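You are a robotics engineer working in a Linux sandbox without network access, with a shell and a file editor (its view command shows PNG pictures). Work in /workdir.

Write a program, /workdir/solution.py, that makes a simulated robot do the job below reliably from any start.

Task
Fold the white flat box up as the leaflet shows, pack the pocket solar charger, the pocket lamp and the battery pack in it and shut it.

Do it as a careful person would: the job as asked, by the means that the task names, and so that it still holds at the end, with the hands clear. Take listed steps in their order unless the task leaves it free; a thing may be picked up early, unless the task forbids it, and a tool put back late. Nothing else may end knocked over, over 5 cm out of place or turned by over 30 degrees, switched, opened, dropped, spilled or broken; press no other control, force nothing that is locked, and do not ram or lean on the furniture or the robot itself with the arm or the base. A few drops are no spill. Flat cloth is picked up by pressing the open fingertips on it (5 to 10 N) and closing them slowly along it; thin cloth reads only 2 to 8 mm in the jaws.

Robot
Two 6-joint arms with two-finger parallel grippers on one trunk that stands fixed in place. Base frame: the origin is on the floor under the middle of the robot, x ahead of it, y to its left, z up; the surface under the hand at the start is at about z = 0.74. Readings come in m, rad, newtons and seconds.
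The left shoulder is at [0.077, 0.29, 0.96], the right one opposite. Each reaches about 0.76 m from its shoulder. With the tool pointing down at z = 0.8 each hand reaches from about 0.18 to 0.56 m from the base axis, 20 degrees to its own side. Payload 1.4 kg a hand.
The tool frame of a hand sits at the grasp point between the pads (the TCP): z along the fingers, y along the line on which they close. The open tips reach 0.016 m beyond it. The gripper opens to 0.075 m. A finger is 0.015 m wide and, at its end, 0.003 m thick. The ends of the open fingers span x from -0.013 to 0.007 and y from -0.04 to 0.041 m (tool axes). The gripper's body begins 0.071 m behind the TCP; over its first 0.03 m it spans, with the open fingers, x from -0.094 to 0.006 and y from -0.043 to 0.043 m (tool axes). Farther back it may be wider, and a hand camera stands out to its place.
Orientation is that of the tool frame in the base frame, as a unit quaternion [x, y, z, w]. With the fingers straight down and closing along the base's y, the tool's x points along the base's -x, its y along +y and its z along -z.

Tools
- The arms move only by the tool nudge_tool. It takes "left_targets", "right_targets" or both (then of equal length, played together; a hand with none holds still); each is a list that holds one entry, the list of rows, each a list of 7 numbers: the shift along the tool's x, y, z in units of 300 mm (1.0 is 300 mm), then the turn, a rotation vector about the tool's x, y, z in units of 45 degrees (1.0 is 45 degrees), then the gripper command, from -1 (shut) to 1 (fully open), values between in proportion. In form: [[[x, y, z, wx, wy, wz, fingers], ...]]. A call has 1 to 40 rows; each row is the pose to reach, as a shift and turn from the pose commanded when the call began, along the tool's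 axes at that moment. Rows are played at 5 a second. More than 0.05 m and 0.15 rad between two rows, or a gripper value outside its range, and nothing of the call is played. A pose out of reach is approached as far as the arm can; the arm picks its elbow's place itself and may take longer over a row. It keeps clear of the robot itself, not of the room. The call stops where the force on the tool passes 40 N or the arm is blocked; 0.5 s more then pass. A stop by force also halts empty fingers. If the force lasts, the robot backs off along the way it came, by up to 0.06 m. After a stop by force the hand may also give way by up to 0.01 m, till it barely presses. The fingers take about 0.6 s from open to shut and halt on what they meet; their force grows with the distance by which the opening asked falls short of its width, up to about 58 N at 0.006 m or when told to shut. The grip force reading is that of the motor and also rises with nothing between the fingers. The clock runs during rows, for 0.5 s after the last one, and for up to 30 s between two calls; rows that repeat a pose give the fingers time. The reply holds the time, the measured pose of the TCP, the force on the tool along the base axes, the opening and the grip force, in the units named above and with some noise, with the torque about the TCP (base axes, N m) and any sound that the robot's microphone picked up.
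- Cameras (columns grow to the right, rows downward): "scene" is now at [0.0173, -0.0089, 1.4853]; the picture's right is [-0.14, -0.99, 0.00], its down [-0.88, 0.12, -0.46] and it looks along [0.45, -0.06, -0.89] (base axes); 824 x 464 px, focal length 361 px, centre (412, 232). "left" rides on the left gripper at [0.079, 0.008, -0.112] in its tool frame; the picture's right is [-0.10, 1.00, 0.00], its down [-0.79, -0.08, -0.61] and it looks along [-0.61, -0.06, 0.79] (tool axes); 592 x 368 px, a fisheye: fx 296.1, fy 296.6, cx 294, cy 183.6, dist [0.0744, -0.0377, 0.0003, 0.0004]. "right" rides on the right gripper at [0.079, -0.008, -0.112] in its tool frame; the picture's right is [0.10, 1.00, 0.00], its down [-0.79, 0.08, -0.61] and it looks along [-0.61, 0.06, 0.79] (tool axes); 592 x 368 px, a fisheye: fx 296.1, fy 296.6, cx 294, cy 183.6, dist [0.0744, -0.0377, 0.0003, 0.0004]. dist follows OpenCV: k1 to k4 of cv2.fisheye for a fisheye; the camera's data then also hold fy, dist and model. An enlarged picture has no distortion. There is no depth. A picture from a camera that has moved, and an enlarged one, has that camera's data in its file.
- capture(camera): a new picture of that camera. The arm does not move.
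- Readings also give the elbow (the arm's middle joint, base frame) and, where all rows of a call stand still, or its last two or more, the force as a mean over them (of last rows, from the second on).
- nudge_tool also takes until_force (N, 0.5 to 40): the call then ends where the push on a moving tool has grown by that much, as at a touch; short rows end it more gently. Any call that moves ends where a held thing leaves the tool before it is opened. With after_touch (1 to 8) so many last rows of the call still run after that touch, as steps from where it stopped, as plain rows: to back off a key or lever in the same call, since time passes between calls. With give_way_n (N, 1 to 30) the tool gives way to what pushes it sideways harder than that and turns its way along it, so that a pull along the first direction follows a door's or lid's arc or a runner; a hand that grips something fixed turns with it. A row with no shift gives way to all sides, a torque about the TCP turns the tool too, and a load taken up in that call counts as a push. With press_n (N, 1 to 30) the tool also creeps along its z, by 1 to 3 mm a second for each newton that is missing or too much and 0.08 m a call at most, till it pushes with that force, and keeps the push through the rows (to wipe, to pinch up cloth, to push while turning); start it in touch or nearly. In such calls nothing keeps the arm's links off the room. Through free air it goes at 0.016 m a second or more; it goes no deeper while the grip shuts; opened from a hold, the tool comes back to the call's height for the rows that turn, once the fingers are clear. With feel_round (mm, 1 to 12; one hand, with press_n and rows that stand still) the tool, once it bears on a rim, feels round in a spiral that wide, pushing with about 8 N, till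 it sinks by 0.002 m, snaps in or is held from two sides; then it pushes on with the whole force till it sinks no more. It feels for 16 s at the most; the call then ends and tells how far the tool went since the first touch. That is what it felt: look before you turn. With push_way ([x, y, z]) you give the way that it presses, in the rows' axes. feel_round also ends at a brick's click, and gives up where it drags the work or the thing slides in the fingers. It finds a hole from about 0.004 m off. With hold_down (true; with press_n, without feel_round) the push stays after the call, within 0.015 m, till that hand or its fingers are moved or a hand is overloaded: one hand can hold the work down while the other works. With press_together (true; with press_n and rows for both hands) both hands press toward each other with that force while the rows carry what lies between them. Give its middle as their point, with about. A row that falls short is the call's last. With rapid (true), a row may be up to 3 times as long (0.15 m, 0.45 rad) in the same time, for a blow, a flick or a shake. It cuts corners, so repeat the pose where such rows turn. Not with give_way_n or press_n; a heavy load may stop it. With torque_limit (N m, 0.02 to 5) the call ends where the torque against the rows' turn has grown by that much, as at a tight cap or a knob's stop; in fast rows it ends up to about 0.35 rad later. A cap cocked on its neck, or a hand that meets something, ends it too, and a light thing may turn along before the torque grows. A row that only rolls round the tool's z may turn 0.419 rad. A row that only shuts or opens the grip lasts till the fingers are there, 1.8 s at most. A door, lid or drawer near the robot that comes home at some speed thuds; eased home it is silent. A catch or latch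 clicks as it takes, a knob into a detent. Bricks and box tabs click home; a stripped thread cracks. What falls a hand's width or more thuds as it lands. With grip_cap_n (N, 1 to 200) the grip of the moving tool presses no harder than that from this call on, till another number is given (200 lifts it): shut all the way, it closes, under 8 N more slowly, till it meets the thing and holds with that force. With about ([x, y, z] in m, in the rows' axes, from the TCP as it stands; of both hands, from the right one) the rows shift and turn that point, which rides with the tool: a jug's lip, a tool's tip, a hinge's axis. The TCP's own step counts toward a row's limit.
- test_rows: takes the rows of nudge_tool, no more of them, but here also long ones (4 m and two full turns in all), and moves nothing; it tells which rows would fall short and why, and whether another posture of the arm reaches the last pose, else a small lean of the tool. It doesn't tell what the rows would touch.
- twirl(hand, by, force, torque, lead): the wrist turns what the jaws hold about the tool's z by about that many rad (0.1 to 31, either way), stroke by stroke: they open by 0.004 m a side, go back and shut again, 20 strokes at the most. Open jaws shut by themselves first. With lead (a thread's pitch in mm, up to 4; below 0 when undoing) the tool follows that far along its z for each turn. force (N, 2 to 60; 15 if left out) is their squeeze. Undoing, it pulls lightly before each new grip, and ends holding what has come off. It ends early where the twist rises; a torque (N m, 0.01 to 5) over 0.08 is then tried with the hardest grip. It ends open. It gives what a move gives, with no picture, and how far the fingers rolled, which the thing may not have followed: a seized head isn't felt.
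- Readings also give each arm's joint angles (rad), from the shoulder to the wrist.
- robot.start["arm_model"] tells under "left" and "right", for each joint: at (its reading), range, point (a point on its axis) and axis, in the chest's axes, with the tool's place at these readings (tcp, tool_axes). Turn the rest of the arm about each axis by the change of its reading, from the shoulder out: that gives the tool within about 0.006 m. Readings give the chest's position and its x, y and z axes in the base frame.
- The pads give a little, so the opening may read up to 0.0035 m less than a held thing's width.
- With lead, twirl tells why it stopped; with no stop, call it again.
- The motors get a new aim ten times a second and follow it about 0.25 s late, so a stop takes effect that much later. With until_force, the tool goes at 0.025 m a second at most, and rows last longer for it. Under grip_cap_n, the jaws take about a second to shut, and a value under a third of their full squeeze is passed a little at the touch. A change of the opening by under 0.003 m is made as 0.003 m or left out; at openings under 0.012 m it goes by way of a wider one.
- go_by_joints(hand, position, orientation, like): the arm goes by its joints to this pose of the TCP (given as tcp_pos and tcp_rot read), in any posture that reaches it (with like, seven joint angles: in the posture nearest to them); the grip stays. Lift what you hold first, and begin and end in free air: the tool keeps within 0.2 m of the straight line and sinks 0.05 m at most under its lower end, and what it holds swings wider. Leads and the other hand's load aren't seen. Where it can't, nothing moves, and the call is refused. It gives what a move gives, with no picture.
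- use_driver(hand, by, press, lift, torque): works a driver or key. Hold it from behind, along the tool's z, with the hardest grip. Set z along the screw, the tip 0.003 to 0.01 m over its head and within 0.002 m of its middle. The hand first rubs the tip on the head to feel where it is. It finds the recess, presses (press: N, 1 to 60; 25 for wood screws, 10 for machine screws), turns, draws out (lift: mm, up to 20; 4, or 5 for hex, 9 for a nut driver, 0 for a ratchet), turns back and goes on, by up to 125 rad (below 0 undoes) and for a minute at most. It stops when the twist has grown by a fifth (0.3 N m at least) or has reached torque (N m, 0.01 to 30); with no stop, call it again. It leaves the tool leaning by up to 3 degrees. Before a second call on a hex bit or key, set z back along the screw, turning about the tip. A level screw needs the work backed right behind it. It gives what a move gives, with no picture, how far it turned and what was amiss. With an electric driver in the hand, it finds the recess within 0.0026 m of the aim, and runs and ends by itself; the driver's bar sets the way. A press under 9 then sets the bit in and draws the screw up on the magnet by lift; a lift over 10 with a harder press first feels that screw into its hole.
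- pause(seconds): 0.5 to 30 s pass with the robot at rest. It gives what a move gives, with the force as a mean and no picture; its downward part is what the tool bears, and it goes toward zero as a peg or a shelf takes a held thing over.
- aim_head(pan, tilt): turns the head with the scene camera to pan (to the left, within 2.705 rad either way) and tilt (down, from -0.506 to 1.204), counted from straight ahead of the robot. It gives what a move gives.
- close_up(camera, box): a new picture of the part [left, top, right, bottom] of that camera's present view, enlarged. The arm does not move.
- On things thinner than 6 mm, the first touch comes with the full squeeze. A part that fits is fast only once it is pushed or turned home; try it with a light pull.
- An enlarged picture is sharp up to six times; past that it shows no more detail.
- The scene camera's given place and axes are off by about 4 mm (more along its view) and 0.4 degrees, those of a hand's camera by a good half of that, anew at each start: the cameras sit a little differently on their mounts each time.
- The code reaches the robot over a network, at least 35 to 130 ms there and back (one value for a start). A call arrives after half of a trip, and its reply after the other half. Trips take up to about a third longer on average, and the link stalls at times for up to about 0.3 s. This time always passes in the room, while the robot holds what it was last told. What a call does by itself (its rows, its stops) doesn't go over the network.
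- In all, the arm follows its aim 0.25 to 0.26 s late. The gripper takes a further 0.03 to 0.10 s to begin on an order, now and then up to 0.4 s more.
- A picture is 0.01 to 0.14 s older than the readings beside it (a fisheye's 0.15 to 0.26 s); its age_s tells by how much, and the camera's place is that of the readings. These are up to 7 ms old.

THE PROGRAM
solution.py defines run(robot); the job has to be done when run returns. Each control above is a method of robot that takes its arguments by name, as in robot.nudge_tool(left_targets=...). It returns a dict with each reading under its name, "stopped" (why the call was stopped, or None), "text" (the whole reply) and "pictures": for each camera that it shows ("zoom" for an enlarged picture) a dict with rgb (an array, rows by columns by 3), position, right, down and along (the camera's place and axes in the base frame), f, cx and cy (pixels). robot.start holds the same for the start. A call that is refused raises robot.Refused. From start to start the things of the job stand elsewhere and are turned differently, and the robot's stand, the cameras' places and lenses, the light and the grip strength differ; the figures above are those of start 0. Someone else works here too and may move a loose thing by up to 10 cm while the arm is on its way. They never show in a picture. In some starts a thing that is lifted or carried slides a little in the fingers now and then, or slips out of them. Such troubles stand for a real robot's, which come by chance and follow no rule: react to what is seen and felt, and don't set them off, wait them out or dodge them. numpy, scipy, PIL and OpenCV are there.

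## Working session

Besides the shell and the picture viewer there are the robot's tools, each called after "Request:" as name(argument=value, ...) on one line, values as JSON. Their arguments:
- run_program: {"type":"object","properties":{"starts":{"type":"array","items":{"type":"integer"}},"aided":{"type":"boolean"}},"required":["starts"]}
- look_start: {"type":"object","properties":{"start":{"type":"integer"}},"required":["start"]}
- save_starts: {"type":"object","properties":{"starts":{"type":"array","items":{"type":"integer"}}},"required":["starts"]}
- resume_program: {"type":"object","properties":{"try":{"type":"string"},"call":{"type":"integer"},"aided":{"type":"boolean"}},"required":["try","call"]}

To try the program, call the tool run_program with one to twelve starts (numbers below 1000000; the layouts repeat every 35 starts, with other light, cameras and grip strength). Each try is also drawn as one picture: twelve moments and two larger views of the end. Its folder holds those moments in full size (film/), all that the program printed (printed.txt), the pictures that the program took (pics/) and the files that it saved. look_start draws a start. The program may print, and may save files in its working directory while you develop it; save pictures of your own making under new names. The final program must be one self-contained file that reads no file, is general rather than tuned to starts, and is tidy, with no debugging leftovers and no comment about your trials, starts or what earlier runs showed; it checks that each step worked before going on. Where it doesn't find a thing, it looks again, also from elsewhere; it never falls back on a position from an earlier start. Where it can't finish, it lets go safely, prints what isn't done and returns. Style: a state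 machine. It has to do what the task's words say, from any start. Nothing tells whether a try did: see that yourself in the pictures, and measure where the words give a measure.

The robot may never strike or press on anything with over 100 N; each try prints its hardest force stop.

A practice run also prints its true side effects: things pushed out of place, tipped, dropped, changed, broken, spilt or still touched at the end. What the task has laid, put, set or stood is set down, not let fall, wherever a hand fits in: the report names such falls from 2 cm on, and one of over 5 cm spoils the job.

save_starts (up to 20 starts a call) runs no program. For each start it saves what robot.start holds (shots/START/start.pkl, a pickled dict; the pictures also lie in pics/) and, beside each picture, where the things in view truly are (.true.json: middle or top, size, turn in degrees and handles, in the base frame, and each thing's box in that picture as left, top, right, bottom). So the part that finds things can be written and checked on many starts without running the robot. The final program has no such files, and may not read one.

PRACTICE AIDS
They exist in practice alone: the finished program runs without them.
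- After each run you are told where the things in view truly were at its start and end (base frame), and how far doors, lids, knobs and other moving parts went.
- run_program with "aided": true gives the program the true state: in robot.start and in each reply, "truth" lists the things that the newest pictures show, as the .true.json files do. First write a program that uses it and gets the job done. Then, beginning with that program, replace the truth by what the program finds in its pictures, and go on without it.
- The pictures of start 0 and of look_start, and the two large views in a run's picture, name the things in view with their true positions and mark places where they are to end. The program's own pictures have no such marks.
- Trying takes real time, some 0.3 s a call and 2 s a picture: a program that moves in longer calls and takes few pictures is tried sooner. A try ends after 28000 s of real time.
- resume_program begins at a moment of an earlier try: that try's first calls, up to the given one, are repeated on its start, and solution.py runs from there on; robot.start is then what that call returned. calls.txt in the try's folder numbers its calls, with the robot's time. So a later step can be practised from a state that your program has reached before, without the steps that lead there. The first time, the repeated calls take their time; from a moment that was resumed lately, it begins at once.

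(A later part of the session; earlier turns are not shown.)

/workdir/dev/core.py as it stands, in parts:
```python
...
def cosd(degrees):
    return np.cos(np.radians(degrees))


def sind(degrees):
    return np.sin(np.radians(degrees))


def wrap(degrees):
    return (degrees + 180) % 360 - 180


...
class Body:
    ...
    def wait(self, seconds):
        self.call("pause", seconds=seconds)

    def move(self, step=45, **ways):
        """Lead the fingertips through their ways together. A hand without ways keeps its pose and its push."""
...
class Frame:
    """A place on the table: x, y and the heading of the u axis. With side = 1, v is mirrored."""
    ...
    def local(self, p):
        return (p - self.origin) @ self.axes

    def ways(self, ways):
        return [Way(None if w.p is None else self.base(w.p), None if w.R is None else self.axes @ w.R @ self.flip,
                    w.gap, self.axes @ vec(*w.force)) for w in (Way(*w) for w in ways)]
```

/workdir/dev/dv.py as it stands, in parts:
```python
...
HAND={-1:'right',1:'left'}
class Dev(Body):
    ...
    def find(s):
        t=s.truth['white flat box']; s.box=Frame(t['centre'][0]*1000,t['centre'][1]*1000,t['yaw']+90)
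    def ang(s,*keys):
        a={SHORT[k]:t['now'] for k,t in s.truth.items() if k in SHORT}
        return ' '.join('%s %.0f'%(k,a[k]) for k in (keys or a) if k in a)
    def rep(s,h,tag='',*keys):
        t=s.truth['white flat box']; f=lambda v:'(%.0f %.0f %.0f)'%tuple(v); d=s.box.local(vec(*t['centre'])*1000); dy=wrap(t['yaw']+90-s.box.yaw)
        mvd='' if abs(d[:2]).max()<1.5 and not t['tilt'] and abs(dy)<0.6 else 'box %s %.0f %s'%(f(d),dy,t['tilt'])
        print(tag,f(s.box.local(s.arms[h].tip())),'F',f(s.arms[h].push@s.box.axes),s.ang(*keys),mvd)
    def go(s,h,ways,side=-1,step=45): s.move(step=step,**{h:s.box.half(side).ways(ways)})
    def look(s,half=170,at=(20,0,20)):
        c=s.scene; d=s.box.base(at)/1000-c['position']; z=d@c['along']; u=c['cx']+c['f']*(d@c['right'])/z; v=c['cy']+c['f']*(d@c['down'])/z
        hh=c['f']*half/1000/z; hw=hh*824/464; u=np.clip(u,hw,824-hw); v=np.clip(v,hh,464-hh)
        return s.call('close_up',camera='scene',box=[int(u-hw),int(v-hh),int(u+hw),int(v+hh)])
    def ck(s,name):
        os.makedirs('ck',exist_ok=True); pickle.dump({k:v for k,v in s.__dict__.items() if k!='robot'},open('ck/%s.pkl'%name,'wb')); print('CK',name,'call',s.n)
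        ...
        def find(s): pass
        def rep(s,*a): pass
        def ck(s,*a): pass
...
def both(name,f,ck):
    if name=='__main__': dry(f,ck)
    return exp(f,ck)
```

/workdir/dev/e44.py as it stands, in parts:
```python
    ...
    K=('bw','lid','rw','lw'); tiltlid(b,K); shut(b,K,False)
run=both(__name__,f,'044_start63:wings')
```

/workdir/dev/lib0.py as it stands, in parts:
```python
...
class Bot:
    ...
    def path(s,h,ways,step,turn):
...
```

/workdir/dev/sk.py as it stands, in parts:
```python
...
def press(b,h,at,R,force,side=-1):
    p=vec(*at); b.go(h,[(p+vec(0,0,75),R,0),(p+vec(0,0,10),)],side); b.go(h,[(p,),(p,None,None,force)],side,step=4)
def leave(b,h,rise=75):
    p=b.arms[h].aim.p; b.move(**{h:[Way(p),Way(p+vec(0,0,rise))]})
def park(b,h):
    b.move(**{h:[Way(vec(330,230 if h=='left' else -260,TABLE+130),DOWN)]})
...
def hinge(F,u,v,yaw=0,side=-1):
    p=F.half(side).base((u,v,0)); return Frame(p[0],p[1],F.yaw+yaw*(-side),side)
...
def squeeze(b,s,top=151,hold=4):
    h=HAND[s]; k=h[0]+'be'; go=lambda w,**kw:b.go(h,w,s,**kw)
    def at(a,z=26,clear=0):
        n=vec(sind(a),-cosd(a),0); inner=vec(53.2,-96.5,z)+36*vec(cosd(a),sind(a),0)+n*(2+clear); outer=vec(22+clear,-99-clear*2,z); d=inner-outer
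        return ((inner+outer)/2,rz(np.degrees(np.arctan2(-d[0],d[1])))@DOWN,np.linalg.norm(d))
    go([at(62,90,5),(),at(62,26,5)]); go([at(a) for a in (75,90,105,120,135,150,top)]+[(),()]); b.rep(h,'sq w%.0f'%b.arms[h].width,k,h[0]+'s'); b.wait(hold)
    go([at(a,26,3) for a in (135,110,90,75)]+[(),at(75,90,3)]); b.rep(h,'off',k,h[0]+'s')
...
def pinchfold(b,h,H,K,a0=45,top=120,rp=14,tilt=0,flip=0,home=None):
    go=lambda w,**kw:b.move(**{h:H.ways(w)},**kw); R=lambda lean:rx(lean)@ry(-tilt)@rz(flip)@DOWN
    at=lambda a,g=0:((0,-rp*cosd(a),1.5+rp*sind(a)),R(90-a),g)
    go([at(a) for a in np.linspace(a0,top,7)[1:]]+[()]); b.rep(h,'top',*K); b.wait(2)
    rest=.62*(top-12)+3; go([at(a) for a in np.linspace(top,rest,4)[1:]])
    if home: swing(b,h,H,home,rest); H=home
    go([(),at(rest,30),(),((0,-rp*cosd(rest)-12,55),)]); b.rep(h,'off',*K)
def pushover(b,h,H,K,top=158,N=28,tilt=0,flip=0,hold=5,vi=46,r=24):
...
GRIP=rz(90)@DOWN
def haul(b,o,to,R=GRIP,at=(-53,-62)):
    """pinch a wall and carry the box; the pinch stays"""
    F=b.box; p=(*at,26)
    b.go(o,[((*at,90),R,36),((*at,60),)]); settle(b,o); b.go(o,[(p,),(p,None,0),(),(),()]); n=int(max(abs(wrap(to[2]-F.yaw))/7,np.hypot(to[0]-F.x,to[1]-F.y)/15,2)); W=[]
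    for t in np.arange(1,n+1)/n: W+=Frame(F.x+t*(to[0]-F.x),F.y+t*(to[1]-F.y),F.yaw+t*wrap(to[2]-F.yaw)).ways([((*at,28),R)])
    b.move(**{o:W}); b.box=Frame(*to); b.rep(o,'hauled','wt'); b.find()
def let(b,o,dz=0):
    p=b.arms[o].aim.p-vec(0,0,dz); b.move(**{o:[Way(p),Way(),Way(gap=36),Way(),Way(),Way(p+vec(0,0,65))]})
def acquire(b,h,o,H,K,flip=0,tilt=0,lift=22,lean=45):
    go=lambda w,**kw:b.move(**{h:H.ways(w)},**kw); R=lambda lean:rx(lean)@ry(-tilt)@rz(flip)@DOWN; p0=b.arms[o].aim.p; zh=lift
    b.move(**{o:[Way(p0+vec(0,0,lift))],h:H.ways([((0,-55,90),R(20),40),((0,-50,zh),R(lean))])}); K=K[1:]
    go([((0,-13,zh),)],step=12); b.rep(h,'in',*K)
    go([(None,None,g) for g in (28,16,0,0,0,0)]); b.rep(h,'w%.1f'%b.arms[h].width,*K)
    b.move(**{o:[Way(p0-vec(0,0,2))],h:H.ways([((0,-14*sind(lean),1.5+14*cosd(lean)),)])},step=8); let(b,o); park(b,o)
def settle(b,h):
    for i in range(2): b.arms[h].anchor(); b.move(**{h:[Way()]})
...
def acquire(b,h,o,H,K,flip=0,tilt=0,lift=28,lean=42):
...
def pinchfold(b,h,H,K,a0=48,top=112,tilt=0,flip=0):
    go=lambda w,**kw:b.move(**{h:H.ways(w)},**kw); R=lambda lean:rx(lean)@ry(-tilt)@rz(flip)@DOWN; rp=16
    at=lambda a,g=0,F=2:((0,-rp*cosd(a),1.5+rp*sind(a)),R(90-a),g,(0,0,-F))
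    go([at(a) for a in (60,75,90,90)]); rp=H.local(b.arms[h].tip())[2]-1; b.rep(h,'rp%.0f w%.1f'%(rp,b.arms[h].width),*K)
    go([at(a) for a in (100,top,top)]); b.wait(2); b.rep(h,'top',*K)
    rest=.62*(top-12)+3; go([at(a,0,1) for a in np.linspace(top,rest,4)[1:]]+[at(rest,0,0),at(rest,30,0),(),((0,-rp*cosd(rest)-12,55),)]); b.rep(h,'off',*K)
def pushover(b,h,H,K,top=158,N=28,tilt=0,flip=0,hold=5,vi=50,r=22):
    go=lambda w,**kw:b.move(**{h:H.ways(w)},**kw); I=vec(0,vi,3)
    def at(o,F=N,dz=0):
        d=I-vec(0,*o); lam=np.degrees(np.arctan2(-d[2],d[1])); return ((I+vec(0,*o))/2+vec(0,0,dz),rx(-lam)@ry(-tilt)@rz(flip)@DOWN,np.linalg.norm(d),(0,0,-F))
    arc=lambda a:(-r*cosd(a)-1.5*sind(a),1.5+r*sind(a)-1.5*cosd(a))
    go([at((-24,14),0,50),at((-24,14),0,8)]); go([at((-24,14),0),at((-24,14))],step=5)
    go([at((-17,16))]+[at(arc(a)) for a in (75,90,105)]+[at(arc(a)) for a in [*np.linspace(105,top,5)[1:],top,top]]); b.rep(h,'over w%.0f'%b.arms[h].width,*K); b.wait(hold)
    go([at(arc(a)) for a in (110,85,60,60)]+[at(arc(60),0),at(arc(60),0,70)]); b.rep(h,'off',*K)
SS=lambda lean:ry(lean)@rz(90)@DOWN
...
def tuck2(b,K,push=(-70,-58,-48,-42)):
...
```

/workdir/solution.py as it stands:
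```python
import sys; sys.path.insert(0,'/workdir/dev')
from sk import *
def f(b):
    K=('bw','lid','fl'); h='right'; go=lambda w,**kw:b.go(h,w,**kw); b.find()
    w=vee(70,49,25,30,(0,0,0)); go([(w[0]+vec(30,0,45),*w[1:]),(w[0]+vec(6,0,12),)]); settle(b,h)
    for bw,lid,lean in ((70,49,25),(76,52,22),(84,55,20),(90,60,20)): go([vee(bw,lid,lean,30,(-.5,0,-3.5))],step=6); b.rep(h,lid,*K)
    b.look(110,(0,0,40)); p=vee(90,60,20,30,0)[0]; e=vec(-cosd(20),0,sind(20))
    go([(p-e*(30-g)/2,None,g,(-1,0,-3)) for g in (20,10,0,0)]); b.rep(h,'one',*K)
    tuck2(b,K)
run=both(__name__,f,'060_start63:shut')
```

Request:
resume_program(try="060_start63", call=371, aided=true)

```text
start 63: the program ran to its end; ended at 823 s after 27 calls; force stops 0; side effects: none; picture: runs/064_start63/film.png
truly, at the start (base frame, m): white flat box middle [0.378, -0.088, 0.741], turned -90.0 degrees; pocket solar charger middle [0.356, 0.105, 0.748], turned 56.0 degrees; white flat box inside top [0.38, -0.088, 0.743], turned -90.0 degrees; pocket lamp middle [0.453, 0.107, 0.749], turned -126.0 degrees; battery pack middle [0.548, 0.113, 0.749], turned -26.0 degrees; white flat box front wall middle [0.299, -0.088, 0.741], turned to -0.0 degrees (shut 90.0, open 0.0); white flat box wall top middle [0.273, -0.088, 0.741], turned to -0.0 degrees (shut 90.0, open 0.0); white flat box inner wall middle [0.248, -0.088, 0.741], turned to -0.0 degrees (shut 90.0, open 0.0); white flat box right front ear middle [0.297, -0.207, 0.741], turned to -0.0 degrees (shut 90.0, open 0.0); white flat box right side middle [0.378, -0.207, 0.741], turned to 0.0 degrees (shut 90.0, open 0.0); white flat box left front ear middle [0.297, 0.031, 0.741], turned to -0.0 degrees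 (shut 90.0, open 0.0); white flat box back wall middle [0.458, -0.088, 0.741], turned to -0.0 degrees (shut 90.0, open 0.0); white flat box left side middle [0.378, 0.031, 0.741], turned to 0.0 degrees (shut 90.0, open 0.0); white flat box right back ear middle [0.457, -0.207, 0.741], turned to 0.0 degrees (shut 90.0, open 0.0); white flat box left back ear middle [0.457, 0.031, 0.741], turned to 0.0 degrees (shut 90.0, open 0.0); white flat box lid middle [0.532, -0.088, 0.741], turned to -0.0 degrees (shut 90.0, open 0.0)
truly, at the end (base frame, m): white flat box middle [0.356, 0.046, 0.741], turned -172.0 degrees; pocket solar charger middle [0.299, 0.162, 0.748], turned 90.0 degrees; white flat box inside top [0.356, 0.044, 0.743], turned -172.0 degrees; pocket lamp middle [0.399, 0.168, 0.749], turned -90.0 degrees; battery pack middle [0.549, 0.119, 0.749], turned -22.0 degrees; white flat box wall top middle [0.349, 0.099, 0.787], turned to 88.5 degrees (shut 90.0, open 0.0); white flat box front wall middle [0.348, 0.102, 0.764], turned to 89.4 degrees (shut 90.0, open 0.0); white flat box inner wall middle [0.349, 0.095, 0.765], turned to 90.6 degrees (shut 90.0, open 0.0); white flat box lid flap middle [0.368, -0.041, 0.883], turned to 65.9 degrees (shut 90.0, open 0.0); white flat box lid middle [0.37, -0.05, 0.823], turned to 40.4 degrees (shut 90.0, open 0.0); white flat box right lid wing middle [0.279, -0.047, 0.828], turned to 97.6 degrees (shut 90.0, open 0.0); white flat box right side middle [0.261, 0.032, 0.764], turned to 91.5 degrees (shut 90.0, open 0.0); white flat box left side middle [0.451, 0.059, 0.764], turned to 90.9 degrees (shut 90.0, open 0.0); white flat box back wall middle [0.366, -0.027, 0.757], turned to 42.3 degrees (shut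 90.0, open 0.0); white flat box left back ear middle [0.434, 0.004, 0.764], turned to 91.5 degrees (shut 90.0, open 0.0); white flat box right back ear middle [0.294, -0.017, 0.763], turned to 90.0 degrees (shut 90.0, open 0.0)
truly, parts that move: white flat box front wall turns from 90 (shut) to 0 (open) degrees: -0 at the start, -0 to 89.4 on the way, 89.4 at the end; white flat box wall top turns from 90 (shut) to 0 (open) degrees: -0 at the start, -0 to 88.5 on the way, 88.5 at the end; white flat box inner wall turns from 90 (shut) to 0 (open) degrees: -0 at the start, -0 to 90.6 on the way, 90.6 at the end; white flat box right front ear turns from 90 (shut) to 0 (open) degrees: -0 at the start, -0 to -0 on the way, -0 at the end; white flat box right side turns from 90 (shut) to 0 (open) degrees: 0 at the start, 0 to 91.6 on the way, 91.5 at the end; white flat box left front ear turns from 90 (shut) to 0 (open) degrees: -0 at the start, -0 to -0 on the way, -0 at the end; white flat box back wall turns from 90 (shut) to 0 (open) degrees: -0 at the start, -0 to 90.7 on the way, 42.3 at the end; white flat box left side turns from 90 (shut) to 0 (open) degrees: 0 at the start, 0 to 91 on the way, 90.9 at the end
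49 (18 2 125) F (1 -0 -6) bw 44 lid 74 fl 95 
52 (5 -1 106) F (-0 2 -1) bw 44 lid 74 fl 115 
55 (-6 -3 93) F (-0 1 -1) bw 46 lid 73 fl 114 
60 (-20 -3 79) F (2 -2 -2) bw 48 lid 72 fl 110 
one (-3 -5 71) F (1 -1 -0) bw 44 lid 50 fl 87 box (1 -0 7) 0 5
64 (8 -4 66) F (0 -1 -1) bw 44 lid 54 fl 98 box (3 -0 16) 1 15
-70 (-71 1 73) F (-1 -0 0) bw 44 lid 54 fl 98 box (0 0 16) 0 15
-58 (-57 1 74) F (1 0 0) bw 44 lid 54 fl 98 box (0 0 16) 0 15
-48 (-42 2 77) F (1 -0 0) bw 44 lid 54 fl 98 box (0 0 16) 0 15
-42 (-33 4 80) F (-0 -1 0) bw 44 lid 54 fl 98 box (0 0 16) 0 15
72 (-36 3 71) F (-1 -0 -0) bw 43 lid 58 fl 111 box (1 -0 15) 1 14
79 (-36 3 63) F (0 2 -1) bw 37 lid 62 fl 115 box (1 -1 11) 1 10
away (-80 -2 61) F (-1 -1 -0) bw 34 lid 61 fl 115 box (-0 -1 9) 1 7
F6 (2 -13 23) F (-0 -0 0) bw 36 lid 44 fl 76 box (-1 -1 2) 1 1
F15 (20 -20 1) F (0 0 -2) bw 34 lid 40 fl 71 box (-0 -1 1) 1 0
off (-5 -4 113) F (-1 1 2) bw 39 lid 40 fl 70 box (-0 -1 1) 1 0
fw 89 wt 88 iw 91 rfe 90 rs 92 lfe 90 bw 42 ls 91 rbe 90 lbe 92 lid 40 rw 98 lw 93 fl 66
CK shut call 398
```

```bash
cd /workdir; cat >> dev/sk.py <<'E'
def pack(b,h,name,v,width,tilt=0,u=8,back=6):
    t=b.truth[name]; c=vec(*t['centre'])*1000; yaw=wrap(2*(t['yaw']+90))/2; I=Frame(c[0],c[1],yaw); R=ry(-tilt)@DOWN
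    b.move(**{h:I.ways([((-back,0,100),R,width+22),((-back,0,35),)])}); settle(b,h)
    b.move(**{h:I.ways([((-back,0,4),),(),(None,None,width-5),(),(),()])},step=10); print('grip',b.arms[h].width)
    b.move(**{h:I.ways([((-back,0,75),)])+b.box.ways([((u-back,v,75),R),((u-back,v,55),)])}); settle(b,h); print(b.arms[h].push)
    b.go(h,[((u-back,v,15),)],step=20); b.go(h,[((u-back,v,6),),(),(None,None,width+7),(),(),((u-back,v,30),)],step=6); b.go(h,[((u-back,v,90),)])
    t=b.truth[name]; print(name,b.box.local(vec(*t['centre'])*1000),wrap(t['yaw']+90-b.box.yaw))
def sweep(b,K):
    h='right'; go=lambda w,**kw:b.go(h,w,**kw)
    def top(a,f=1.5,r=72): n=vec(-cosd(a),0,-sind(a)); return (vec(56.5-r*sind(a),0,46.5+r*cosd(a))-n*3,SS(40-a/4),0,n*f)
    for a in (0,15,30,45,56): go([top(a)],step=15); b.rep(h,a,*K)
E
cat > dev/e50.py <<'E'
import sys; sys.path.insert(0,'/workdir/dev')
from sk import *
def f(b):
    K=('bw','lid','fl'); b.find()
    for n,v,w in (('pocket solar charger',-50,48),('pocket lamp',5,34),('battery pack',55,38)):
        pack(b,'left',n,v,w,tilt=10); b.find()
    park(b,'left'); b.look(110,(0,0,40)); b.find(); b.ck('packed')
    b.go('right',[((150,0,190),SS(30),0),((150,0,125),SS(40))]); sweep(b,K); b.ck('swept')
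    tuck2(b,K)
run=both(__name__,f,'064_start63:shut')
E
python3 dev/e50.py && cp dev/e50.py solution.py
```

```text
  ! call 399 left margin 39 x 159 [289.7 147.2 780. ] [ 31.8  12.5 136.2  18.8  94.8  33.7]
  ! call 400 left margin 39 x 159 [289.7 147.2 780. ] [ 31.8  12.5 136.2  18.8  94.8  33.7]
  ! call 401 left margin 39 x 159 [289.7 147.2 780. ] [ 31.8  12.5 136.2  18.8  94.8  33.7]
  ! call 402 left margin 37 x 159 [289.3 146.6 748.8] [ 31.9  18.6 138.3  10.6  94.8  33.9]
grip 0.0
  ! call 403 left margin 39 x 161 [292.2 146.6 788.1] [ 31.6  11.1 135.5  20.4  94.8  33.6]
[ 1.1 -0.5 -0. ]
pocket solar charger [-122.8  -40.3    8. ] -98.0
grip 0.0
[ 1.1 -0.5 -0. ]
pocket lamp [-114.8   59.6    9. ] 82.0
  ! call 419 left margin 3 x 328 [547.2 108.3 843.9] [20.1 62.1 36.9 77.  99.6 90.6]
grip 0.0
[ 1.1 -0.5 -0. ]
battery pack [-45.4 201.3   9. ] 150.0
  ! call 442 arms 28
  ! call 443 arms 29
fw 89 wt 88 iw 91 rfe 90 rs 92 lfe 90 bw 42 ls 91 rbe 90 lbe 92 lid 40 rw 98 lw 93 fl 66
dry end 450 seconds 82.6
```

```bash
cd /workdir; sed -i "s/pack(b,'left',n,v,w,tilt=10)/pack(b,'left',n,v,w,tilt=0 if v<0 else 12,back=9)/" dev/e50.py; python3 dev/e50.py | grep '!' ; cp dev/e50.py solution.py
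```

```text
  ! call 419 left margin 3 x 327 [546.1 105.2 844. ] [ 21.1  62.2  36.7  77.3 101.6  91.7]
  ! call 442 arms 28
  ! call 443 arms 29
```

Request:
resume_program(try="064_start63", call=398, aided=true)

```text
start 63: the program ran to its end; ended at 921 s after 56 calls; force stops 0; side effects: none; picture: runs/065_start63/film.png
truly, at the start (base frame, m): white flat box middle [0.378, -0.088, 0.741], turned -90.0 degrees; pocket solar charger middle [0.356, 0.105, 0.748], turned 56.0 degrees; white flat box inside top [0.38, -0.088, 0.743], turned -90.0 degrees; pocket lamp middle [0.453, 0.107, 0.749], turned -126.0 degrees; battery pack middle [0.548, 0.113, 0.749], turned -26.0 degrees; white flat box front wall middle [0.299, -0.088, 0.741], turned to -0.0 degrees (shut 90.0, open 0.0); white flat box wall top middle [0.273, -0.088, 0.741], turned to -0.0 degrees (shut 90.0, open 0.0); white flat box inner wall middle [0.248, -0.088, 0.741], turned to -0.0 degrees (shut 90.0, open 0.0); white flat box right front ear middle [0.297, -0.207, 0.741], turned to -0.0 degrees (shut 90.0, open 0.0); white flat box right side middle [0.378, -0.207, 0.741], turned to 0.0 degrees (shut 90.0, open 0.0); white flat box left front ear middle [0.297, 0.031, 0.741], turned to -0.0 degrees (shut 90.0, open 0.0); white flat box back wall middle [0.458, -0.088, 0.741], turned to -0.0 degrees (shut 90.0, open 0.0); white flat box left side middle [0.378, 0.031, 0.741], turned to 0.0 degrees (shut 90.0, open 0.0); white flat box right back ear middle [0.457, -0.207, 0.741], turned to 0.0 degrees (shut 90.0, open 0.0); white flat box left back ear middle [0.457, 0.031, 0.741], turned to 0.0 degrees (shut 90.0, open 0.0); white flat box lid middle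 [0.532, -0.088, 0.741], turned to -0.0 degrees (shut 90.0, open 0.0)
truly, at the end (base frame, m): white flat box middle [0.354, 0.043, 0.741], turned -172.0 degrees; pocket solar charger middle [0.311, 0.02, 0.751], turned 8.0 degrees; white flat box inside top [0.354, 0.041, 0.743], turned -172.0 degrees; pocket lamp middle [0.361, 0.03, 0.752], turned -171.0 degrees; battery pack middle [0.41, 0.041, 0.752], turned -173.0 degrees; white flat box wall top middle [0.346, 0.096, 0.787], turned to 88.5 degrees (shut 90.0, open 0.0); white flat box lid flap middle [0.375, -0.102, 0.861], turned to 58.1 degrees (shut 90.0, open 0.0); white flat box front wall middle [0.346, 0.099, 0.764], turned to 89.4 degrees (shut 90.0, open 0.0); white flat box inner wall middle [0.347, 0.092, 0.765], turned to 90.6 degrees (shut 90.0, open 0.0); white flat box right lid wing middle [0.28, -0.083, 0.812], turned to 89.8 degrees (shut 90.0, open 0.0); white flat box lid middle [0.372, -0.082, 0.801], turned to 36.6 degrees (shut 90.0, open 0.0); white flat box left side middle [0.449, 0.057, 0.764], turned to 90.9 degrees (shut 90.0, open 0.0); white flat box right side middle [0.259, 0.029, 0.764], turned to 91.5 degrees (shut 90.0, open 0.0); white flat box left lid wing middle [0.461, -0.057, 0.812], turned to 92.5 degrees (shut 90.0, open 0.0); white flat box back wall middle [0.365, -0.034, 0.75], turned to 20.8 degrees (shut 90.0, open 0.0); white flat box right back ear middle [0.292, -0.02, 0.763], turned to 90.1 degrees (shut 90.0, open 0.0)
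truly, parts that move: white flat box front wall turns from 90 (shut) to 0 (open) degrees: -0 at the start, -0 to 89.4 on the way, 89.4 at the end; white flat box wall top turns from 90 (shut) to 0 (open) degrees: -0 at the start, -0 to 88.5 on the way, 88.5 at the end; white flat box inner wall turns from 90 (shut) to 0 (open) degrees: -0 at the start, -0 to 90.6 on the way, 90.6 at the end; white flat box right front ear turns from 90 (shut) to 0 (open) degrees: -0 at the start, -0 to -0 on the way, -0 at the end; white flat box right side turns from 90 (shut) to 0 (open) degrees: 0 at the start, 0 to 91.6 on the way, 91.5 at the end; white flat box left front ear turns from 90 (shut) to 0 (open) degrees: -0 at the start, -0 to -0 on the way, -0 at the end; white flat box back wall turns from 90 (shut) to 0 (open) degrees: -0 at the start, -0 to 48.2 on the way, 20.8 at the end; white flat box left side turns from 90 (shut) to 0 (open) degrees: 0 at the start, 0 to 91 on the way, 90.9 at the end
grip 47.199999999999996
[-0.2 -1.6  0.6]
pocket solar charger [ 18.5 -48.   11. ] -180.0
grip 33.2
[ 0.4 -0.4 -0. ]
pocket lamp [13.8  5.1 12. ] 1.0
grip 37.400000000000006
[-1.3  1.   1. ]
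battery pack [ 9.8 55.2 12. ] -1.0
CK packed call 430
0 (56 -3 125) F (-0 2 -1) bw 32 lid 76 fl 70 
15 (37 -4 121) F (-2 1 -2) bw 37 lid 78 fl 72 
30 (20 -3 111) F (-1 1 -0) bw 39 lid 77 fl 89 
45 (8 -4 94) F (-0 0 0) bw 33 lid 48 fl 75 
56 (1 -6 82) F (-1 0 -1) bw 32 lid 49 fl 74 
CK swept call 436
64 (5 -5 68) F (0 0 -0) bw 29 lid 50 fl 89 
-70 (-69 1 74) F (1 0 -1) bw 29 lid 51 fl 89 
-58 (-54 3 77) F (1 1 0) bw 29 lid 51 fl 89 
-48 (-42 3 80) F (-0 1 0) bw 29 lid 51 fl 89 
-42 (-33 5 83) F (-0 -0 0) bw 29 lid 51 fl 89 
72 (-34 4 73) F (-0 1 0) bw 28 lid 56 fl 103 
79 (-34 5 66) F (0 -1 -1) bw 26 lid 60 fl 112 
away (-80 2 66) F (-0 0 1) bw 26 lid 60 fl 112 
F6 (3 -11 22) F (-1 -0 -0) bw 22 lid 48 fl 73 
F15 (7 -12 18) F (0 1 -9) bw 22 lid 48 fl 70 
off (-5 -3 113) F (0 1 1) bw 22 lid 48 fl 70 
fw 89 wt 88 iw 91 rfe 90 rs 92 lfe 90 bw 21 ls 91 rbe 90 lbe 92 lid 37 rw 90 lw 92 fl 58
CK shut call 454
```

```bash
cd /workdir; cat > dev/e51.py <<'E'
import sys; sys.path.insert(0,'/workdir/dev')
from sk import *
def f(b):
    K=('bw','lid','fl'); b.find(); print(b.ang(*K)); h='right'; c=vec(56.5,0,1.5); p=vec(-53,-20,34)
    b.go('left',[(p+vec(0,0,64),GRIP,26),(p+vec(0,0,26),)]); settle(b,'left'); b.go('left',[(p,),(p,None,0),(),(),(),(p,GRIP,0,(0,0,-5))])
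    def back(a,r=70,F=2): n=vec(-sind(a),0,cosd(a)); return (c+r*vec(cosd(a),0,sind(a))-n*5,SS(40),0,n*F)
    b.go(h,[((170,0,190),SS(30),0),((170,0,50),SS(40)),back(40)]); b.rep(h,'in',*K)
    for a in (55,70,85,95): b.go(h,[back(a)],step=15); b.rep(h,a,*K)
    b.wait(3); b.go('left',[(p,)]); let(b,'left'); b.go('left',[((-110,0,100),ry(-45)@GRIP,0)]); b.rep(h,'free',*K); b.ck('up')
    def top(a,f=1.5,r=72): n=vec(-cosd(a),0,-sind(a)); return (vec(56.5-r*sind(a),0,46.5+r*cosd(a))-n*3,SS(40-a/4),0,n*f)
    for a,r in ((25,40),(40,50),(50,60),(57,66)): b.go(h,[top(a,2,r)],step=15); b.rep(h,a,*K)
    b.ck('swept'); tuck2(b,K)
run=both(__name__,f,'065_start63:packed')
E
python3 dev/e51.py; cp dev/e51.py solution.py
```

```text
bw 21 lid 47 fl 64
  ! call 453 arms 28
  ! call 454 arms 29
fw 89 wt 88 iw 91 rfe 90 rs 92 lfe 90 bw 21 ls 91 rbe 90 lbe 92 lid 47 rw 90 lw 93 fl 64
dry end 461 seconds 38.2
```

Request:
resume_program(try="065_start63", call=430, aided=true)

```text
start 63: the program ran to its end; ended at 938 s after 35 calls; force stops 0; side effects: none; picture: runs/066_start63/film.png
truly, at the start (base frame, m): white flat box middle [0.378, -0.088, 0.741], turned -90.0 degrees; pocket solar charger middle [0.356, 0.105, 0.748], turned 56.0 degrees; white flat box inside top [0.38, -0.088, 0.743], turned -90.0 degrees; pocket lamp middle [0.453, 0.107, 0.749], turned -126.0 degrees; battery pack middle [0.548, 0.113, 0.749], turned -26.0 degrees; white flat box front wall middle [0.299, -0.088, 0.741], turned to -0.0 degrees (shut 90.0, open 0.0); white flat box wall top middle [0.273, -0.088, 0.741], turned to -0.0 degrees (shut 90.0, open 0.0); white flat box inner wall middle [0.248, -0.088, 0.741], turned to -0.0 degrees (shut 90.0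, open 0.0); white flat box right front ear middle [0.297, -0.207, 0.741], turned to -0.0 degrees (shut 90.0, open 0.0); white flat box right side middle [0.378, -0.207, 0.741], turned to 0.0 degrees (shut 90.0, open 0.0); white flat box left front ear middle [0.297, 0.031, 0.741], turned to -0.0 degrees (shut 90.0, open 0.0); white flat box back wall middle [0.458, -0.088, 0.741], turned to -0.0 degrees (shut 90.0, open 0.0); white flat box left side middle [0.378, 0.031, 0.741], turned to 0.0 degrees (shut 90.0, open 0.0); white flat box right back ear middle [0.457, -0.207, 0.741], turned to 0.0 degrees (shut 90.0, open 0.0); white flat box left back ear middle [0.457, 0.031, 0.741], turned to 0.0 degrees (shut 90.0, open 0.0); white flat box lid middle [0.532, -0.088, 0.741], turned to -0.0 degrees (shut 90.0, open 0.0)
truly, at the end (base frame, m): white flat box middle [0.351, 0.074, 0.741], turned -174.0 degrees; pocket solar charger middle [0.306, 0.052, 0.751], turned 5.0 degrees; white flat box inside top [0.351, 0.072, 0.743], turned -174.0 degrees; pocket lamp middle [0.357, 0.059, 0.752], turned -174.0 degrees; battery pack middle [0.406, 0.067, 0.752], turned -176.0 degrees; white flat box wall top middle [0.345, 0.127, 0.787], turned to 87.6 degrees (shut 90.0, open 0.0); white flat box front wall middle [0.345, 0.13, 0.764], turned to 89.4 degrees (shut 90.0, open 0.0); white flat box inner wall middle [0.346, 0.123, 0.765], turned to 91.5 degrees (shut 90.0, open 0.0); white flat box lid flap middle [0.356, 0.025, 0.89], turned to 32.5 degrees (shut 90.0, open 0.0); white flat box right side middle [0.255, 0.064, 0.764], turned to 91.5 degrees (shut 90.0, open 0.0); white flat box left side middle [0.446, 0.083, 0.764], turned to 90.9 degrees (shut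 90.0, open 0.0); white flat box lid middle [0.358, 0.001, 0.827], turned to 51.6 degrees (shut 90.0, open 0.0); white flat box right lid wing middle [0.265, 0.008, 0.826], turned to 89.8 degrees (shut 90.0, open 0.0); white flat box left lid wing middle [0.448, 0.026, 0.826], turned to 90.1 degrees (shut 90.0, open 0.0); white flat box right back ear middle [0.286, 0.014, 0.763], turned to 89.8 degrees (shut 90.0, open 0.0); white flat box left back ear middle [0.426, 0.028, 0.764], turned to 90.5 degrees (shut 90.0, open 0.0)
truly, parts that move: white flat box front wall turns from 90 (shut) to 0 (open) degrees: -0 at the start, -0 to 89.8 on the way, 89.4 at the end; white flat box wall top turns from 90 (shut) to 0 (open) degrees: -0 at the start, -0 to 88.7 on the way, 87.6 at the end; white flat box inner wall turns from 90 (shut) to 0 (open) degrees: -0 at the start, -0 to 92 on the way, 91.5 at the end; white flat box right front ear turns from 90 (shut) to 0 (open) degrees: -0 at the start, -0 to -0 on the way, -0 at the end; white flat box right side turns from 90 (shut) to 0 (open) degrees: 0 at the start, 0 to 91.5 on the way, 91.5 at the end; white flat box left front ear turns from 90 (shut) to 0 (open) degrees: -0 at the start, -0 to -0 on the way, -0 at the end; white flat box back wall turns from 90 (shut) to 0 (open) degrees: -0 at the start, -0 to 90.6 on the way, 75.4 at the end; white flat box left side turns from 90 (shut) to 0 (open) degrees: 0 at the start, 0 to 90.9 on the way, 90.9 at the end
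bw 21 lid 47 fl 64
in (111 -3 46) F (0 1 0) bw 23 lid 48 fl 64 
55 (98 -5 58) F (1 1 0) bw 36 lid 48 fl 64 
70 (84 -5 66) F (-1 1 -0) bw 47 lid 51 fl 64 
85 (67 -5 69) F (-1 1 0) bw 57 lid 58 fl 64 
95 (60 -5 71) F (-4 1 -1) bw 62 lid 57 fl 64 
free (59 -5 70) F (-2 1 0) bw 64 lid 58 fl 58 
CK up call 443
25 (46 -5 78) F (-1 -0 0) bw 68 lid 60 fl 58 
40 (31 -5 79) F (-2 1 -1) bw 69 lid 60 fl 58 box (-12 1 1) -1 0
50 (19 -6 80) F (-2 1 -0) bw 70 lid 60 fl 58 box (-23 1 1) -2 0
57 (12 -6 80) F (-1 1 -1) bw 70 lid 60 fl 58 box (-29 1 1) -2 0
CK swept call 447
64 (11 -6 78) F (-2 0 -6) bw 70 lid 60 fl 58 box (-29 1 1) -2 0
-70 (-71 -1 70) F (-1 2 -1) bw 71 lid 60 fl 58 
-58 (-57 -1 72) F (1 0 1) bw 72 lid 60 fl 58 
-48 (-45 -1 75) F (1 0 0) bw 72 lid 60 fl 58 
-42 (-35 1 77) F (1 1 -0) bw 72 lid 60 fl 58 
72 (-47 2 59) F (5 -1 2) bw 85 lid 64 fl 53 
79 (-51 1 48) F (6 0 -0) bw 84 lid 70 fl 48 
away (-86 2 58) F (-0 1 1) bw 91 lid 83 fl 46 
F6 (2 -5 49) F (-4 0 -9) bw 91 lid 85 fl 31 
F15 (3 -6 45) F (-5 2 -19) bw 91 lid 88 fl 5 
off (-2 -2 112) F (1 -0 0) bw 75 lid 60 fl 32 box (-2 0 1) 0 0
fw 89 wt 88 iw 92 rfe 90 rs 92 lfe 90 bw 75 ls 91 rbe 90 lbe 90 lid 52 rw 90 lw 90 fl 32
CK shut call 465
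```

```bash
cd /workdir; cat >> dev/sk.py <<'E'
def raiselid(b,K):
    h='right'; c=vec(56.5,0,1.5); e=vec(-58,0,0); p=vec(-53,-62,32)
    b.go('left',[(p+vec(0,0,64),GRIP,28),(p+vec(0,0,28),)]); settle(b,'left'); b.go('left',[(p,),(p,None,0),(),(),(),(e+ry(-7)@(p-e),ry(-7)@GRIP)])
    b.go(h,[((235,0,110),SS(25),0),((225,0,12),SS(40)),((180,0,8),)]); b.rep(h,'under',*K); b.go('left',[(p,GRIP,0,(0,0,-8))])
    def back(a,r=110,F=1.5): n=vec(-sind(a),0,cosd(a)); return (c+r*vec(cosd(a),0,sind(a))-n*5,SS(40),0,n*F)
    b.go(h,[back(a) for a in (15,30,45,60,75,90,97,97)],step=20); b.rep(h,'raised',*K); b.wait(4); b.go(h,[back(a,F=0) for a in (70,45)]); b.go('left',[(p,)]); let(b,'left'); b.find()
    R=ry(-18)@GRIP; b.go('left',[((-75,0,90),R,0),((-69,0,10),)]); b.go('left',[((-69,0,0),),((-69,0,0),None,None,(0,0,-15))],step=5); b.ck('stop')
    b.go(h,[back(a) for a in (60,75,90)],step=20); b.rep(h,'up',*K)
    def top(a,f=1.5,r=66): n=vec(-cosd(a),0,-sind(a)); return (vec(56.5-r*sind(a),0,46.5+r*cosd(a))-n*3,SS(40-a/4),0,n*f)
    for a in (15,30,42): b.go(h,[top(a)],step=15); b.rep(h,a,*K)
    b.go('left',[((-66,0,0),ry(-40)@GRIP,0,(0,0,-15))])
    for a in (52,60): b.go(h,[top(a,2)],step=15); b.rep(h,a,*K)
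    b.look(110,(0,0,40)); b.go('left',[((-68,0,0),),((-95,0,10),),((-100,0,70),)]); b.ck('swept')
E
cat > dev/e52.py <<'E'
import sys; sys.path.insert(0,'/workdir/dev')
from sk import *
def f(b):
    b.find(); press(b,'left',(-15,60,3),rx(-15)@DOWN,(0,0,-12)); squeeze(b,-1); leave(b,'left'); park(b,'left'); park(b,'right'); b.find()
    for s,top,to,tilt in ((-1,135,(305,-50,0),16),(1,145,(305,-70,-18),20)):
        h=HAND[s]; o=HAND[-s]; haul(b,o,to,rz(180)@GRIP if s<0 else GRIP,(-53,-62*s)); H=hinge(b.box,165,-92,0,s); K=(h[0]+'w','lid','bw')
        acquire(b,h,o,H,K,tilt=tilt); pinchfold(b,h,H,K,tilt=tilt); pushover(b,h,H,K,top=top,tilt=tilt); park(b,h); b.find()
    b.ck('lw')
    haul(b,'left',(370,10,-80),ry(-8)@DOWN,(5,97)); H=hinge(b.box,204.6,0,90); K=('fl','lid','bw'); h='right'; o='left'
    acquire(b,h,o,H,K); pinchfold(b,h,H,K,top=105); park(b,h); b.find()
    for n,v,w in (('pocket solar charger',-50,48),('pocket lamp',5,34),('battery pack',55,38)):
        pack(b,'left',n,v,w,tilt=0 if v<0 else 12,back=9); b.find()
    park(b,'left'); b.look(110,(0,0,40)); b.find(); print(b.ang()); b.ck('packed')
run=both(__name__,f,'044_start63:wings')
E
python3 dev/e52.py; cp dev/e52.py solution.py
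```

```text
  ! call 237 left margin -16 x 323 [474.5 -55.3 754. ] [ 47.5  83.3  17.9  67.8 117.1  26.1]
TROUBLE after call 240 the left hand cannot reach [483. -57. 753.]
dry end 240 seconds 89.2
```

```bash
cd /workdir; for st in "(300,-50,15),22" "(300,-40,25),20" "(300,-60,10),28" "(295,-30,10),22"; do sed "s/(305,-70,-18),20/$st/" dev/e52.py > /tmp/t.py; echo $st; python3 /tmp/t.py | grep -E '!|TROUBLE|dry'; done
```

```text
(300,-50,15),22
  ! call 244 left margin 40 x 153 [319.6 183.  866.3] [ 20.7   9.6 116.2  48.4  90.4  25.9]
  ! call 245 left margin 52 x 153 [273.6  25.8 806.7] [ 49.   21.9 115.2  35.1  96.7  66.1]
  ! call 246 left margin 52 x 153 [273.6  25.8 806.7] [ 49.   21.9 115.2  35.1  96.7  66.1]
  ! call 247 left margin 52 x 152 [273.2  25.2 772.6] [ 49.1  26.5 117.8  27.9  96.7  66.2]
  ! call 248 left margin 29 x 170 [459.4   5.8 773.9] [ 37.3  57.1  62.6  50.4  83.6 -40.5]
  ! call 281 left margin 3 x 340 [546.  105.2 844. ] [ 21.1  62.2  36.7  77.3 101.6  91.7]
dry end 291 seconds 180.6
(300,-40,25),20
  ! call 244 left margin 40 x 143 [316.4 184.  866.3] [ 20.5   8.9 117.1  48.3  90.5  27.7]
  ! call 245 left margin 40 x 143 [257.3  30.5 806.9] [ 50.4  19.  119.2  35.4  97.2  77.5]
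  ! call 246 left margin 40 x 143 [257.3  30.5 806.9] [ 50.4  19.  119.2  35.4  97.2  77.5]
  ! call 247 left margin 40 x 143 [256.9  29.9 772.8] [ 50.5  23.9 121.9  27.9  97.2  77.6]
  ! call 248 left margin 29 x 157 [459.4   5.8 773.9] [ 37.3  57.1  62.6  50.4  83.6 -40.5]
  ! call 281 left margin 3 x 340 [546.  105.2 844. ] [ 21.1  62.2  36.7  77.3 101.6  91.7]
dry end 291 seconds 182.2
(300,-60,10),28
  ! call 244 left margin 40 x 159 [321.2 181.1 866.3] [ 21.   10.1 115.7  48.4  90.3  25.2]
  ! call 245 left margin 52 x 159 [281.8  17.2 806.7] [ 49.   24.2 111.7  35.6  96.4  61.1]
  ! call 246 left margin 52 x 159 [281.8  17.2 806.7] [ 49.   24.2 111.7  35.6  96.4  61.1]
  ! call 247 left margin 57 x 158 [281.4  16.5 772.6] [ 49.1  28.6 114.3  28.6  96.4  61.2]
  ! call 281 left margin 3 x 340 [546.  105.2 844. ] [ 21.1  62.2  36.7  77.3 101.6  91.7]
dry end 291 seconds 180.4
(295,-30,10),22
  ! call 244 left margin 40 x 154 [317.8 178.7 864.5] [ 21.6   9.4 116.9  47.5  90.5  26.3]
  ! call 245 left margin 55 x 154 [277.5  47.9 806.3] [ 46.2  19.5 118.7  33.   96.1  58.2]
  ! call 246 left margin 55 x 154 [277.5  47.9 806.3] [ 46.2  19.5 118.7  33.   96.1  58.2]
  ! call 247 left margin 54 x 154 [277.1  47.2 772.1] [ 46.3  24.3 121.4  25.6  96.2  58.3]
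  ! call 248 left margin 29 x 173 [459.4   5.8 773.9] [ 37.3  57.1  62.6  50.4  83.6 -40.5]
  ! call 281 left margin 3 x 340 [546.  105.2 844. ] [ 21.1  62.2  36.7  77.3 101.6  91.7]
dry end 291 seconds 180.0
```

```bash
cd /workdir; sed -i "s/(305,-70,-18),20/(302,-50,14),22/; s/ry(-8)@DOWN,(5,97)/ry(-18)@DOWN,(-2,97)/" dev/e52.py; python3 dev/e52.py | grep -E '!|TROUBLE|dry'; cp dev/e52.py solution.py
```

```text
  ! call 244 left margin 41 x 130 [318.9 182.4 866.9] [ 21.4   7.8 118.1  46.6  91.4  26.4]
  ! call 245 left margin 48 x 130 [268.9  23.  808.4] [ 54.9  18.5 119.9  30.5 106.3  70.2]
  ! call 246 left margin 48 x 130 [268.9  23.  808.4] [ 54.9  18.5 119.9  30.5 106.3  70.2]
  ! call 247 left margin 48 x 129 [268.5  22.4 774.3] [ 55.   23.4 122.6  23.  106.3  70.3]
  ! call 248 left margin 46 x 145 [461.   16.3 775.9] [ 33.6  48.4  79.5  35.4  76.2 -42.5]
  ! call 281 left margin 3 x 340 [546.  105.2 844. ] [ 21.1  62.2  36.7  77.3 101.6  91.7]
dry end 291 seconds 180.6
```

```bash
cd /workdir; sed -i "s/haul(b,'left',(370,10,-80),ry(-18)@DOWN,(-2,97))/haul(b,'left',(340,-30,-10),rz(180)@GRIP,(-53,62)); let(b,'left'); haul(b,'left',(370,10,-80),ry(-8)@DOWN,(5,97))/" dev/e52.py; python3 dev/e52.py | grep -E '!|TROUBLE|dry'; cp dev/e52.py solution.py
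```

```text
  ! call 287 left margin 3 x 340 [546.  105.2 844. ] [ 21.1  62.2  36.7  77.3 101.6  91.7]
dry end 297 seconds 191.2
```

Request:
resume_program(try="044_start63", call=193, aided=true)

```text
start 63: the program ran to its end; ended at 651 s after 111 calls; force stops 0; side effects: none; picture: runs/067_start63/film.png
truly, at the start (base frame, m): white flat box middle [0.378, -0.088, 0.741], turned -90.0 degrees; pocket solar charger middle [0.356, 0.105, 0.748], turned 56.0 degrees; white flat box inside top [0.38, -0.088, 0.743], turned -90.0 degrees; pocket lamp middle [0.453, 0.107, 0.749], turned -126.0 degrees; battery pack middle [0.548, 0.113, 0.749], turned -26.0 degrees; white flat box front wall middle [0.299, -0.088, 0.741], turned to -0.0 degrees (shut 90.0, open 0.0); white flat box wall top middle [0.273, -0.088, 0.741], turned to -0.0 degrees (shut 90.0, open 0.0); white flat box inner wall middle [0.248, -0.088, 0.741], turned to -0.0 degrees (shut 90.0, open 0.0); white flat box right front ear middle [0.297, -0.207, 0.741], turned to -0.0 degrees (shut 90.0, open 0.0); white flat box right side middle [0.378, -0.207, 0.741], turned to 0.0 degrees (shut 90.0, open 0.0); white flat box left front ear middle [0.297, 0.031, 0.741], turned to -0.0 degrees (shut 90.0, open 0.0); white flat box back wall middle [0.458, -0.088, 0.741], turned to -0.0 degrees (shut 90.0, open 0.0); white flat box left side middle [0.378, 0.031, 0.741], turned to 0.0 degrees (shut 90.0, open 0.0); white flat box right back ear middle [0.457, -0.207, 0.741], turned to 0.0 degrees (shut 90.0, open 0.0); white flat box left back ear middle [0.457, 0.031, 0.741], turned to 0.0 degrees (shut 90.0, open 0.0); white flat box lid middle [0.532, -0.088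, 0.741], turned to -0.0 degrees (shut 90.0, open 0.0)
truly, at the end (base frame, m): white flat box middle [0.37, 0.009, 0.741], turned -170.0 degrees; pocket solar charger middle [0.322, -0.009, 0.751], turned 10.0 degrees; white flat box inside top [0.37, 0.007, 0.743], turned -170.0 degrees; pocket lamp middle [0.375, -0.001, 0.752], turned -169.0 degrees; battery pack middle [0.424, 0.01, 0.752], turned -171.0 degrees; white flat box lid flap middle [0.407, -0.203, 0.758], turned to 56.6 degrees (shut 90.0, open 0.0); white flat box right lid wing middle [0.303, -0.161, 0.758], turned to 80.1 degrees (shut 90.0, open 0.0); white flat box wall top middle [0.361, 0.061, 0.787], turned to 87.0 degrees (shut 90.0, open 0.0); white flat box lid middle [0.396, -0.142, 0.742], turned to 0.4 degrees (shut 90.0, open 0.0); white flat box front wall middle [0.36, 0.065, 0.764], turned to 89.4 degrees (shut 90.0, open 0.0); white flat box inner wall middle [0.362, 0.058, 0.765], turned to 92.1 degrees (shut 90.0, open 0.0); white flat box left front ear middle [0.428, 0.073, 0.764], turned to 89.6 degrees (shut 90.0, open 0.0); white flat box right back ear middle [0.31, -0.056, 0.763], turned to 89.5 degrees (shut 90.0, open 0.0); white flat box back wall middle [0.384, -0.069, 0.741], turned to 0.0 degrees (shut 90.0, open 0.0); white flat box left lid wing middle [0.493, -0.128, 0.757], turned to 68.6 degrees (shut 90.0, open 0.0); white flat box right side middle [0.276, -0.008, 0.764], turned to 91.5 degrees (shut 90.0, open 0.0)
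truly, parts that move: white flat box front wall turns from 90 (shut) to 0 (open) degrees: -0 at the start, -0 to 90.5 on the way, 89.4 at the end; white flat box wall top turns from 90 (shut) to 0 (open) degrees: -0 at the start, -0 to 91.2 on the way, 87 at the end; white flat box inner wall turns from 90 (shut) to 0 (open) degrees: -0 at the start, -0 to 92.7 on the way, 92.1 at the end; white flat box right front ear turns from 90 (shut) to 0 (open) degrees: -0 at the start, -0 to 90 on the way, 89.6 at the end; white flat box right side turns from 90 (shut) to 0 (open) degrees: 0 at the start, 0 to 91.7 on the way, 91.5 at the end; white flat box left front ear turns from 90 (shut) to 0 (open) degrees: -0 at the start, -0 to 90 on the way, 89.6 at the end; white flat box back wall turns from 90 (shut) to 0 (open) degrees: -0 at the start, -4.7 to 0.7 on the way, 0 at the end; white flat box left side turns from 90 (shut) to 0 (open) degrees: 0 at the start, 0 to 91.7 on the way, 89.3 at the end
sq w22 (26 -87 24) F (-1 -1 0) rbe 153 rs 92 
off (46 -86 89) F (-0 -0 1) rbe 90 rs 92 
hauled (-49 59 33) F (-1 1 -1) wt 90 box (6 2 2) 1 1
in (165 -102 24) F (-1 1 2) rw 0 lid -0 bw -0 box (-6 2 26) -1 0
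w2.2 (165 -101 27) F (-1 1 -0) rw 47 lid 1 bw -0 box (-8 3 24) 0 1
rp20 w2.2 (169 -88 21) F (-2 -1 -2) rw 89 lid -3 bw -0 box (-6 1 3) 1 1
top (166 -80 19) F (1 1 -1) rw 111 lid -3 bw -0 box (-5 6 4) -1 1
off (163 -112 56) F (-1 0 0) rw 61 lid -0 bw -0 box (-8 -1 2) 1 0
over w37 (159 -55 4) F (-1 2 -26) rw 138 lid 0 bw -0 box (-8 -1 2) 1 0
off (165 -70 85) F (1 -0 1) rw 80 lid 0 bw -0 box (-8 -1 2) 1 0
hauled (-53 -63 30) F (-0 -1 -0) wt 89 box (-1 -1 1) -1 0
in (165 120 19) F (5 -15 -18) lw 0 lid -0 bw -0 box (1 1 30) 1 0
w8.0 (161 106 18) F (1 0 -1) lw 36 lid 0 bw -0 box (-0 -1 28) 0 1
rp15 w2.2 (167 91 16) F (2 -1 -6) lw 90 lid -2 bw -1 box (5 -1 3) 0 1
top (167 85 14) F (0 0 -7) lw 113 lid -1 bw -1 box (6 -4 2) 0 1
off (161 119 42) F (-1 1 -1) lw 62 lid -0 bw -0 box (5 -1 2) 0 0
over w35 (156 66 2) F (-0 1 -31) lw 118 lid 0 bw -0 box (5 -1 2) 0 0
off (162 78 67) F (-1 -0 2) lw 69 lid 0 bw -0 box (5 -1 2) 0 0
CK lw call 248
hauled (-51 62 31) F (1 1 1) wt 88 
hauled (6 98 27) F (-1 -0 1) wt 87 box (1 -0 4) 0 1
in (214 -1 24) F (-0 -0 0) fl 1 lid 0 bw -0 box (-0 -1 35) 0 1
w2.2 (211 -0 28) F (-0 -0 -2) fl 50 lid 2 bw -5 box (-1 0 31) 0 1
rp14 w2.0 (203 -1 15) F (0 -0 -1) fl 87 lid 3 bw -0 
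top (200 -1 13) F (1 0 -1) fl 103 lid 2 bw -0 box (-2 -1 1) 0 0
off (223 2 57) F (1 2 0) fl 57 lid 0 bw 0 
grip 47.199999999999996
[-0.   0.5  1.1]
pocket solar charger [  9.4 -50.4  11. ] -180.0
grip 33.2
[-1.2  1.   0.6]
pocket lamp [10.7  3.2 12. ] 1.0
grip 37.400000000000006
[-0.6 -0.1  0.7]
battery pack [ 8.4 53.4 12. ] -1.0
fw 89 wt 87 iw 92 rfe 90 rs 92 lfe 90 bw 0 ls 89 rbe 90 lbe 97 lid 0 rw 80 lw 69 fl 57
CK packed call 304
```

```bash
cd /workdir; cat > dev/e53.py <<'E'
import sys; sys.path.insert(0,'/workdir/dev')
from sk import *
def f(b):
    b.find(); K=('bw','lid','fl','rw','lw'); raiselid(b,K); tuck2(b,K,(-76,-62,-50,-43))
run=both(__name__,f,'067_start63:packed')
E
python3 dev/e53.py; cp dev/e53.py solution.py
```

```text
  ! call 331 arms 26
  ! call 332 arms 26
fw 89 wt 87 iw 92 rfe 90 rs 92 lfe 90 bw 0 ls 89 rbe 90 lbe 97 lid 0 rw 80 lw 69 fl 57
dry end 339 seconds 47.0
```

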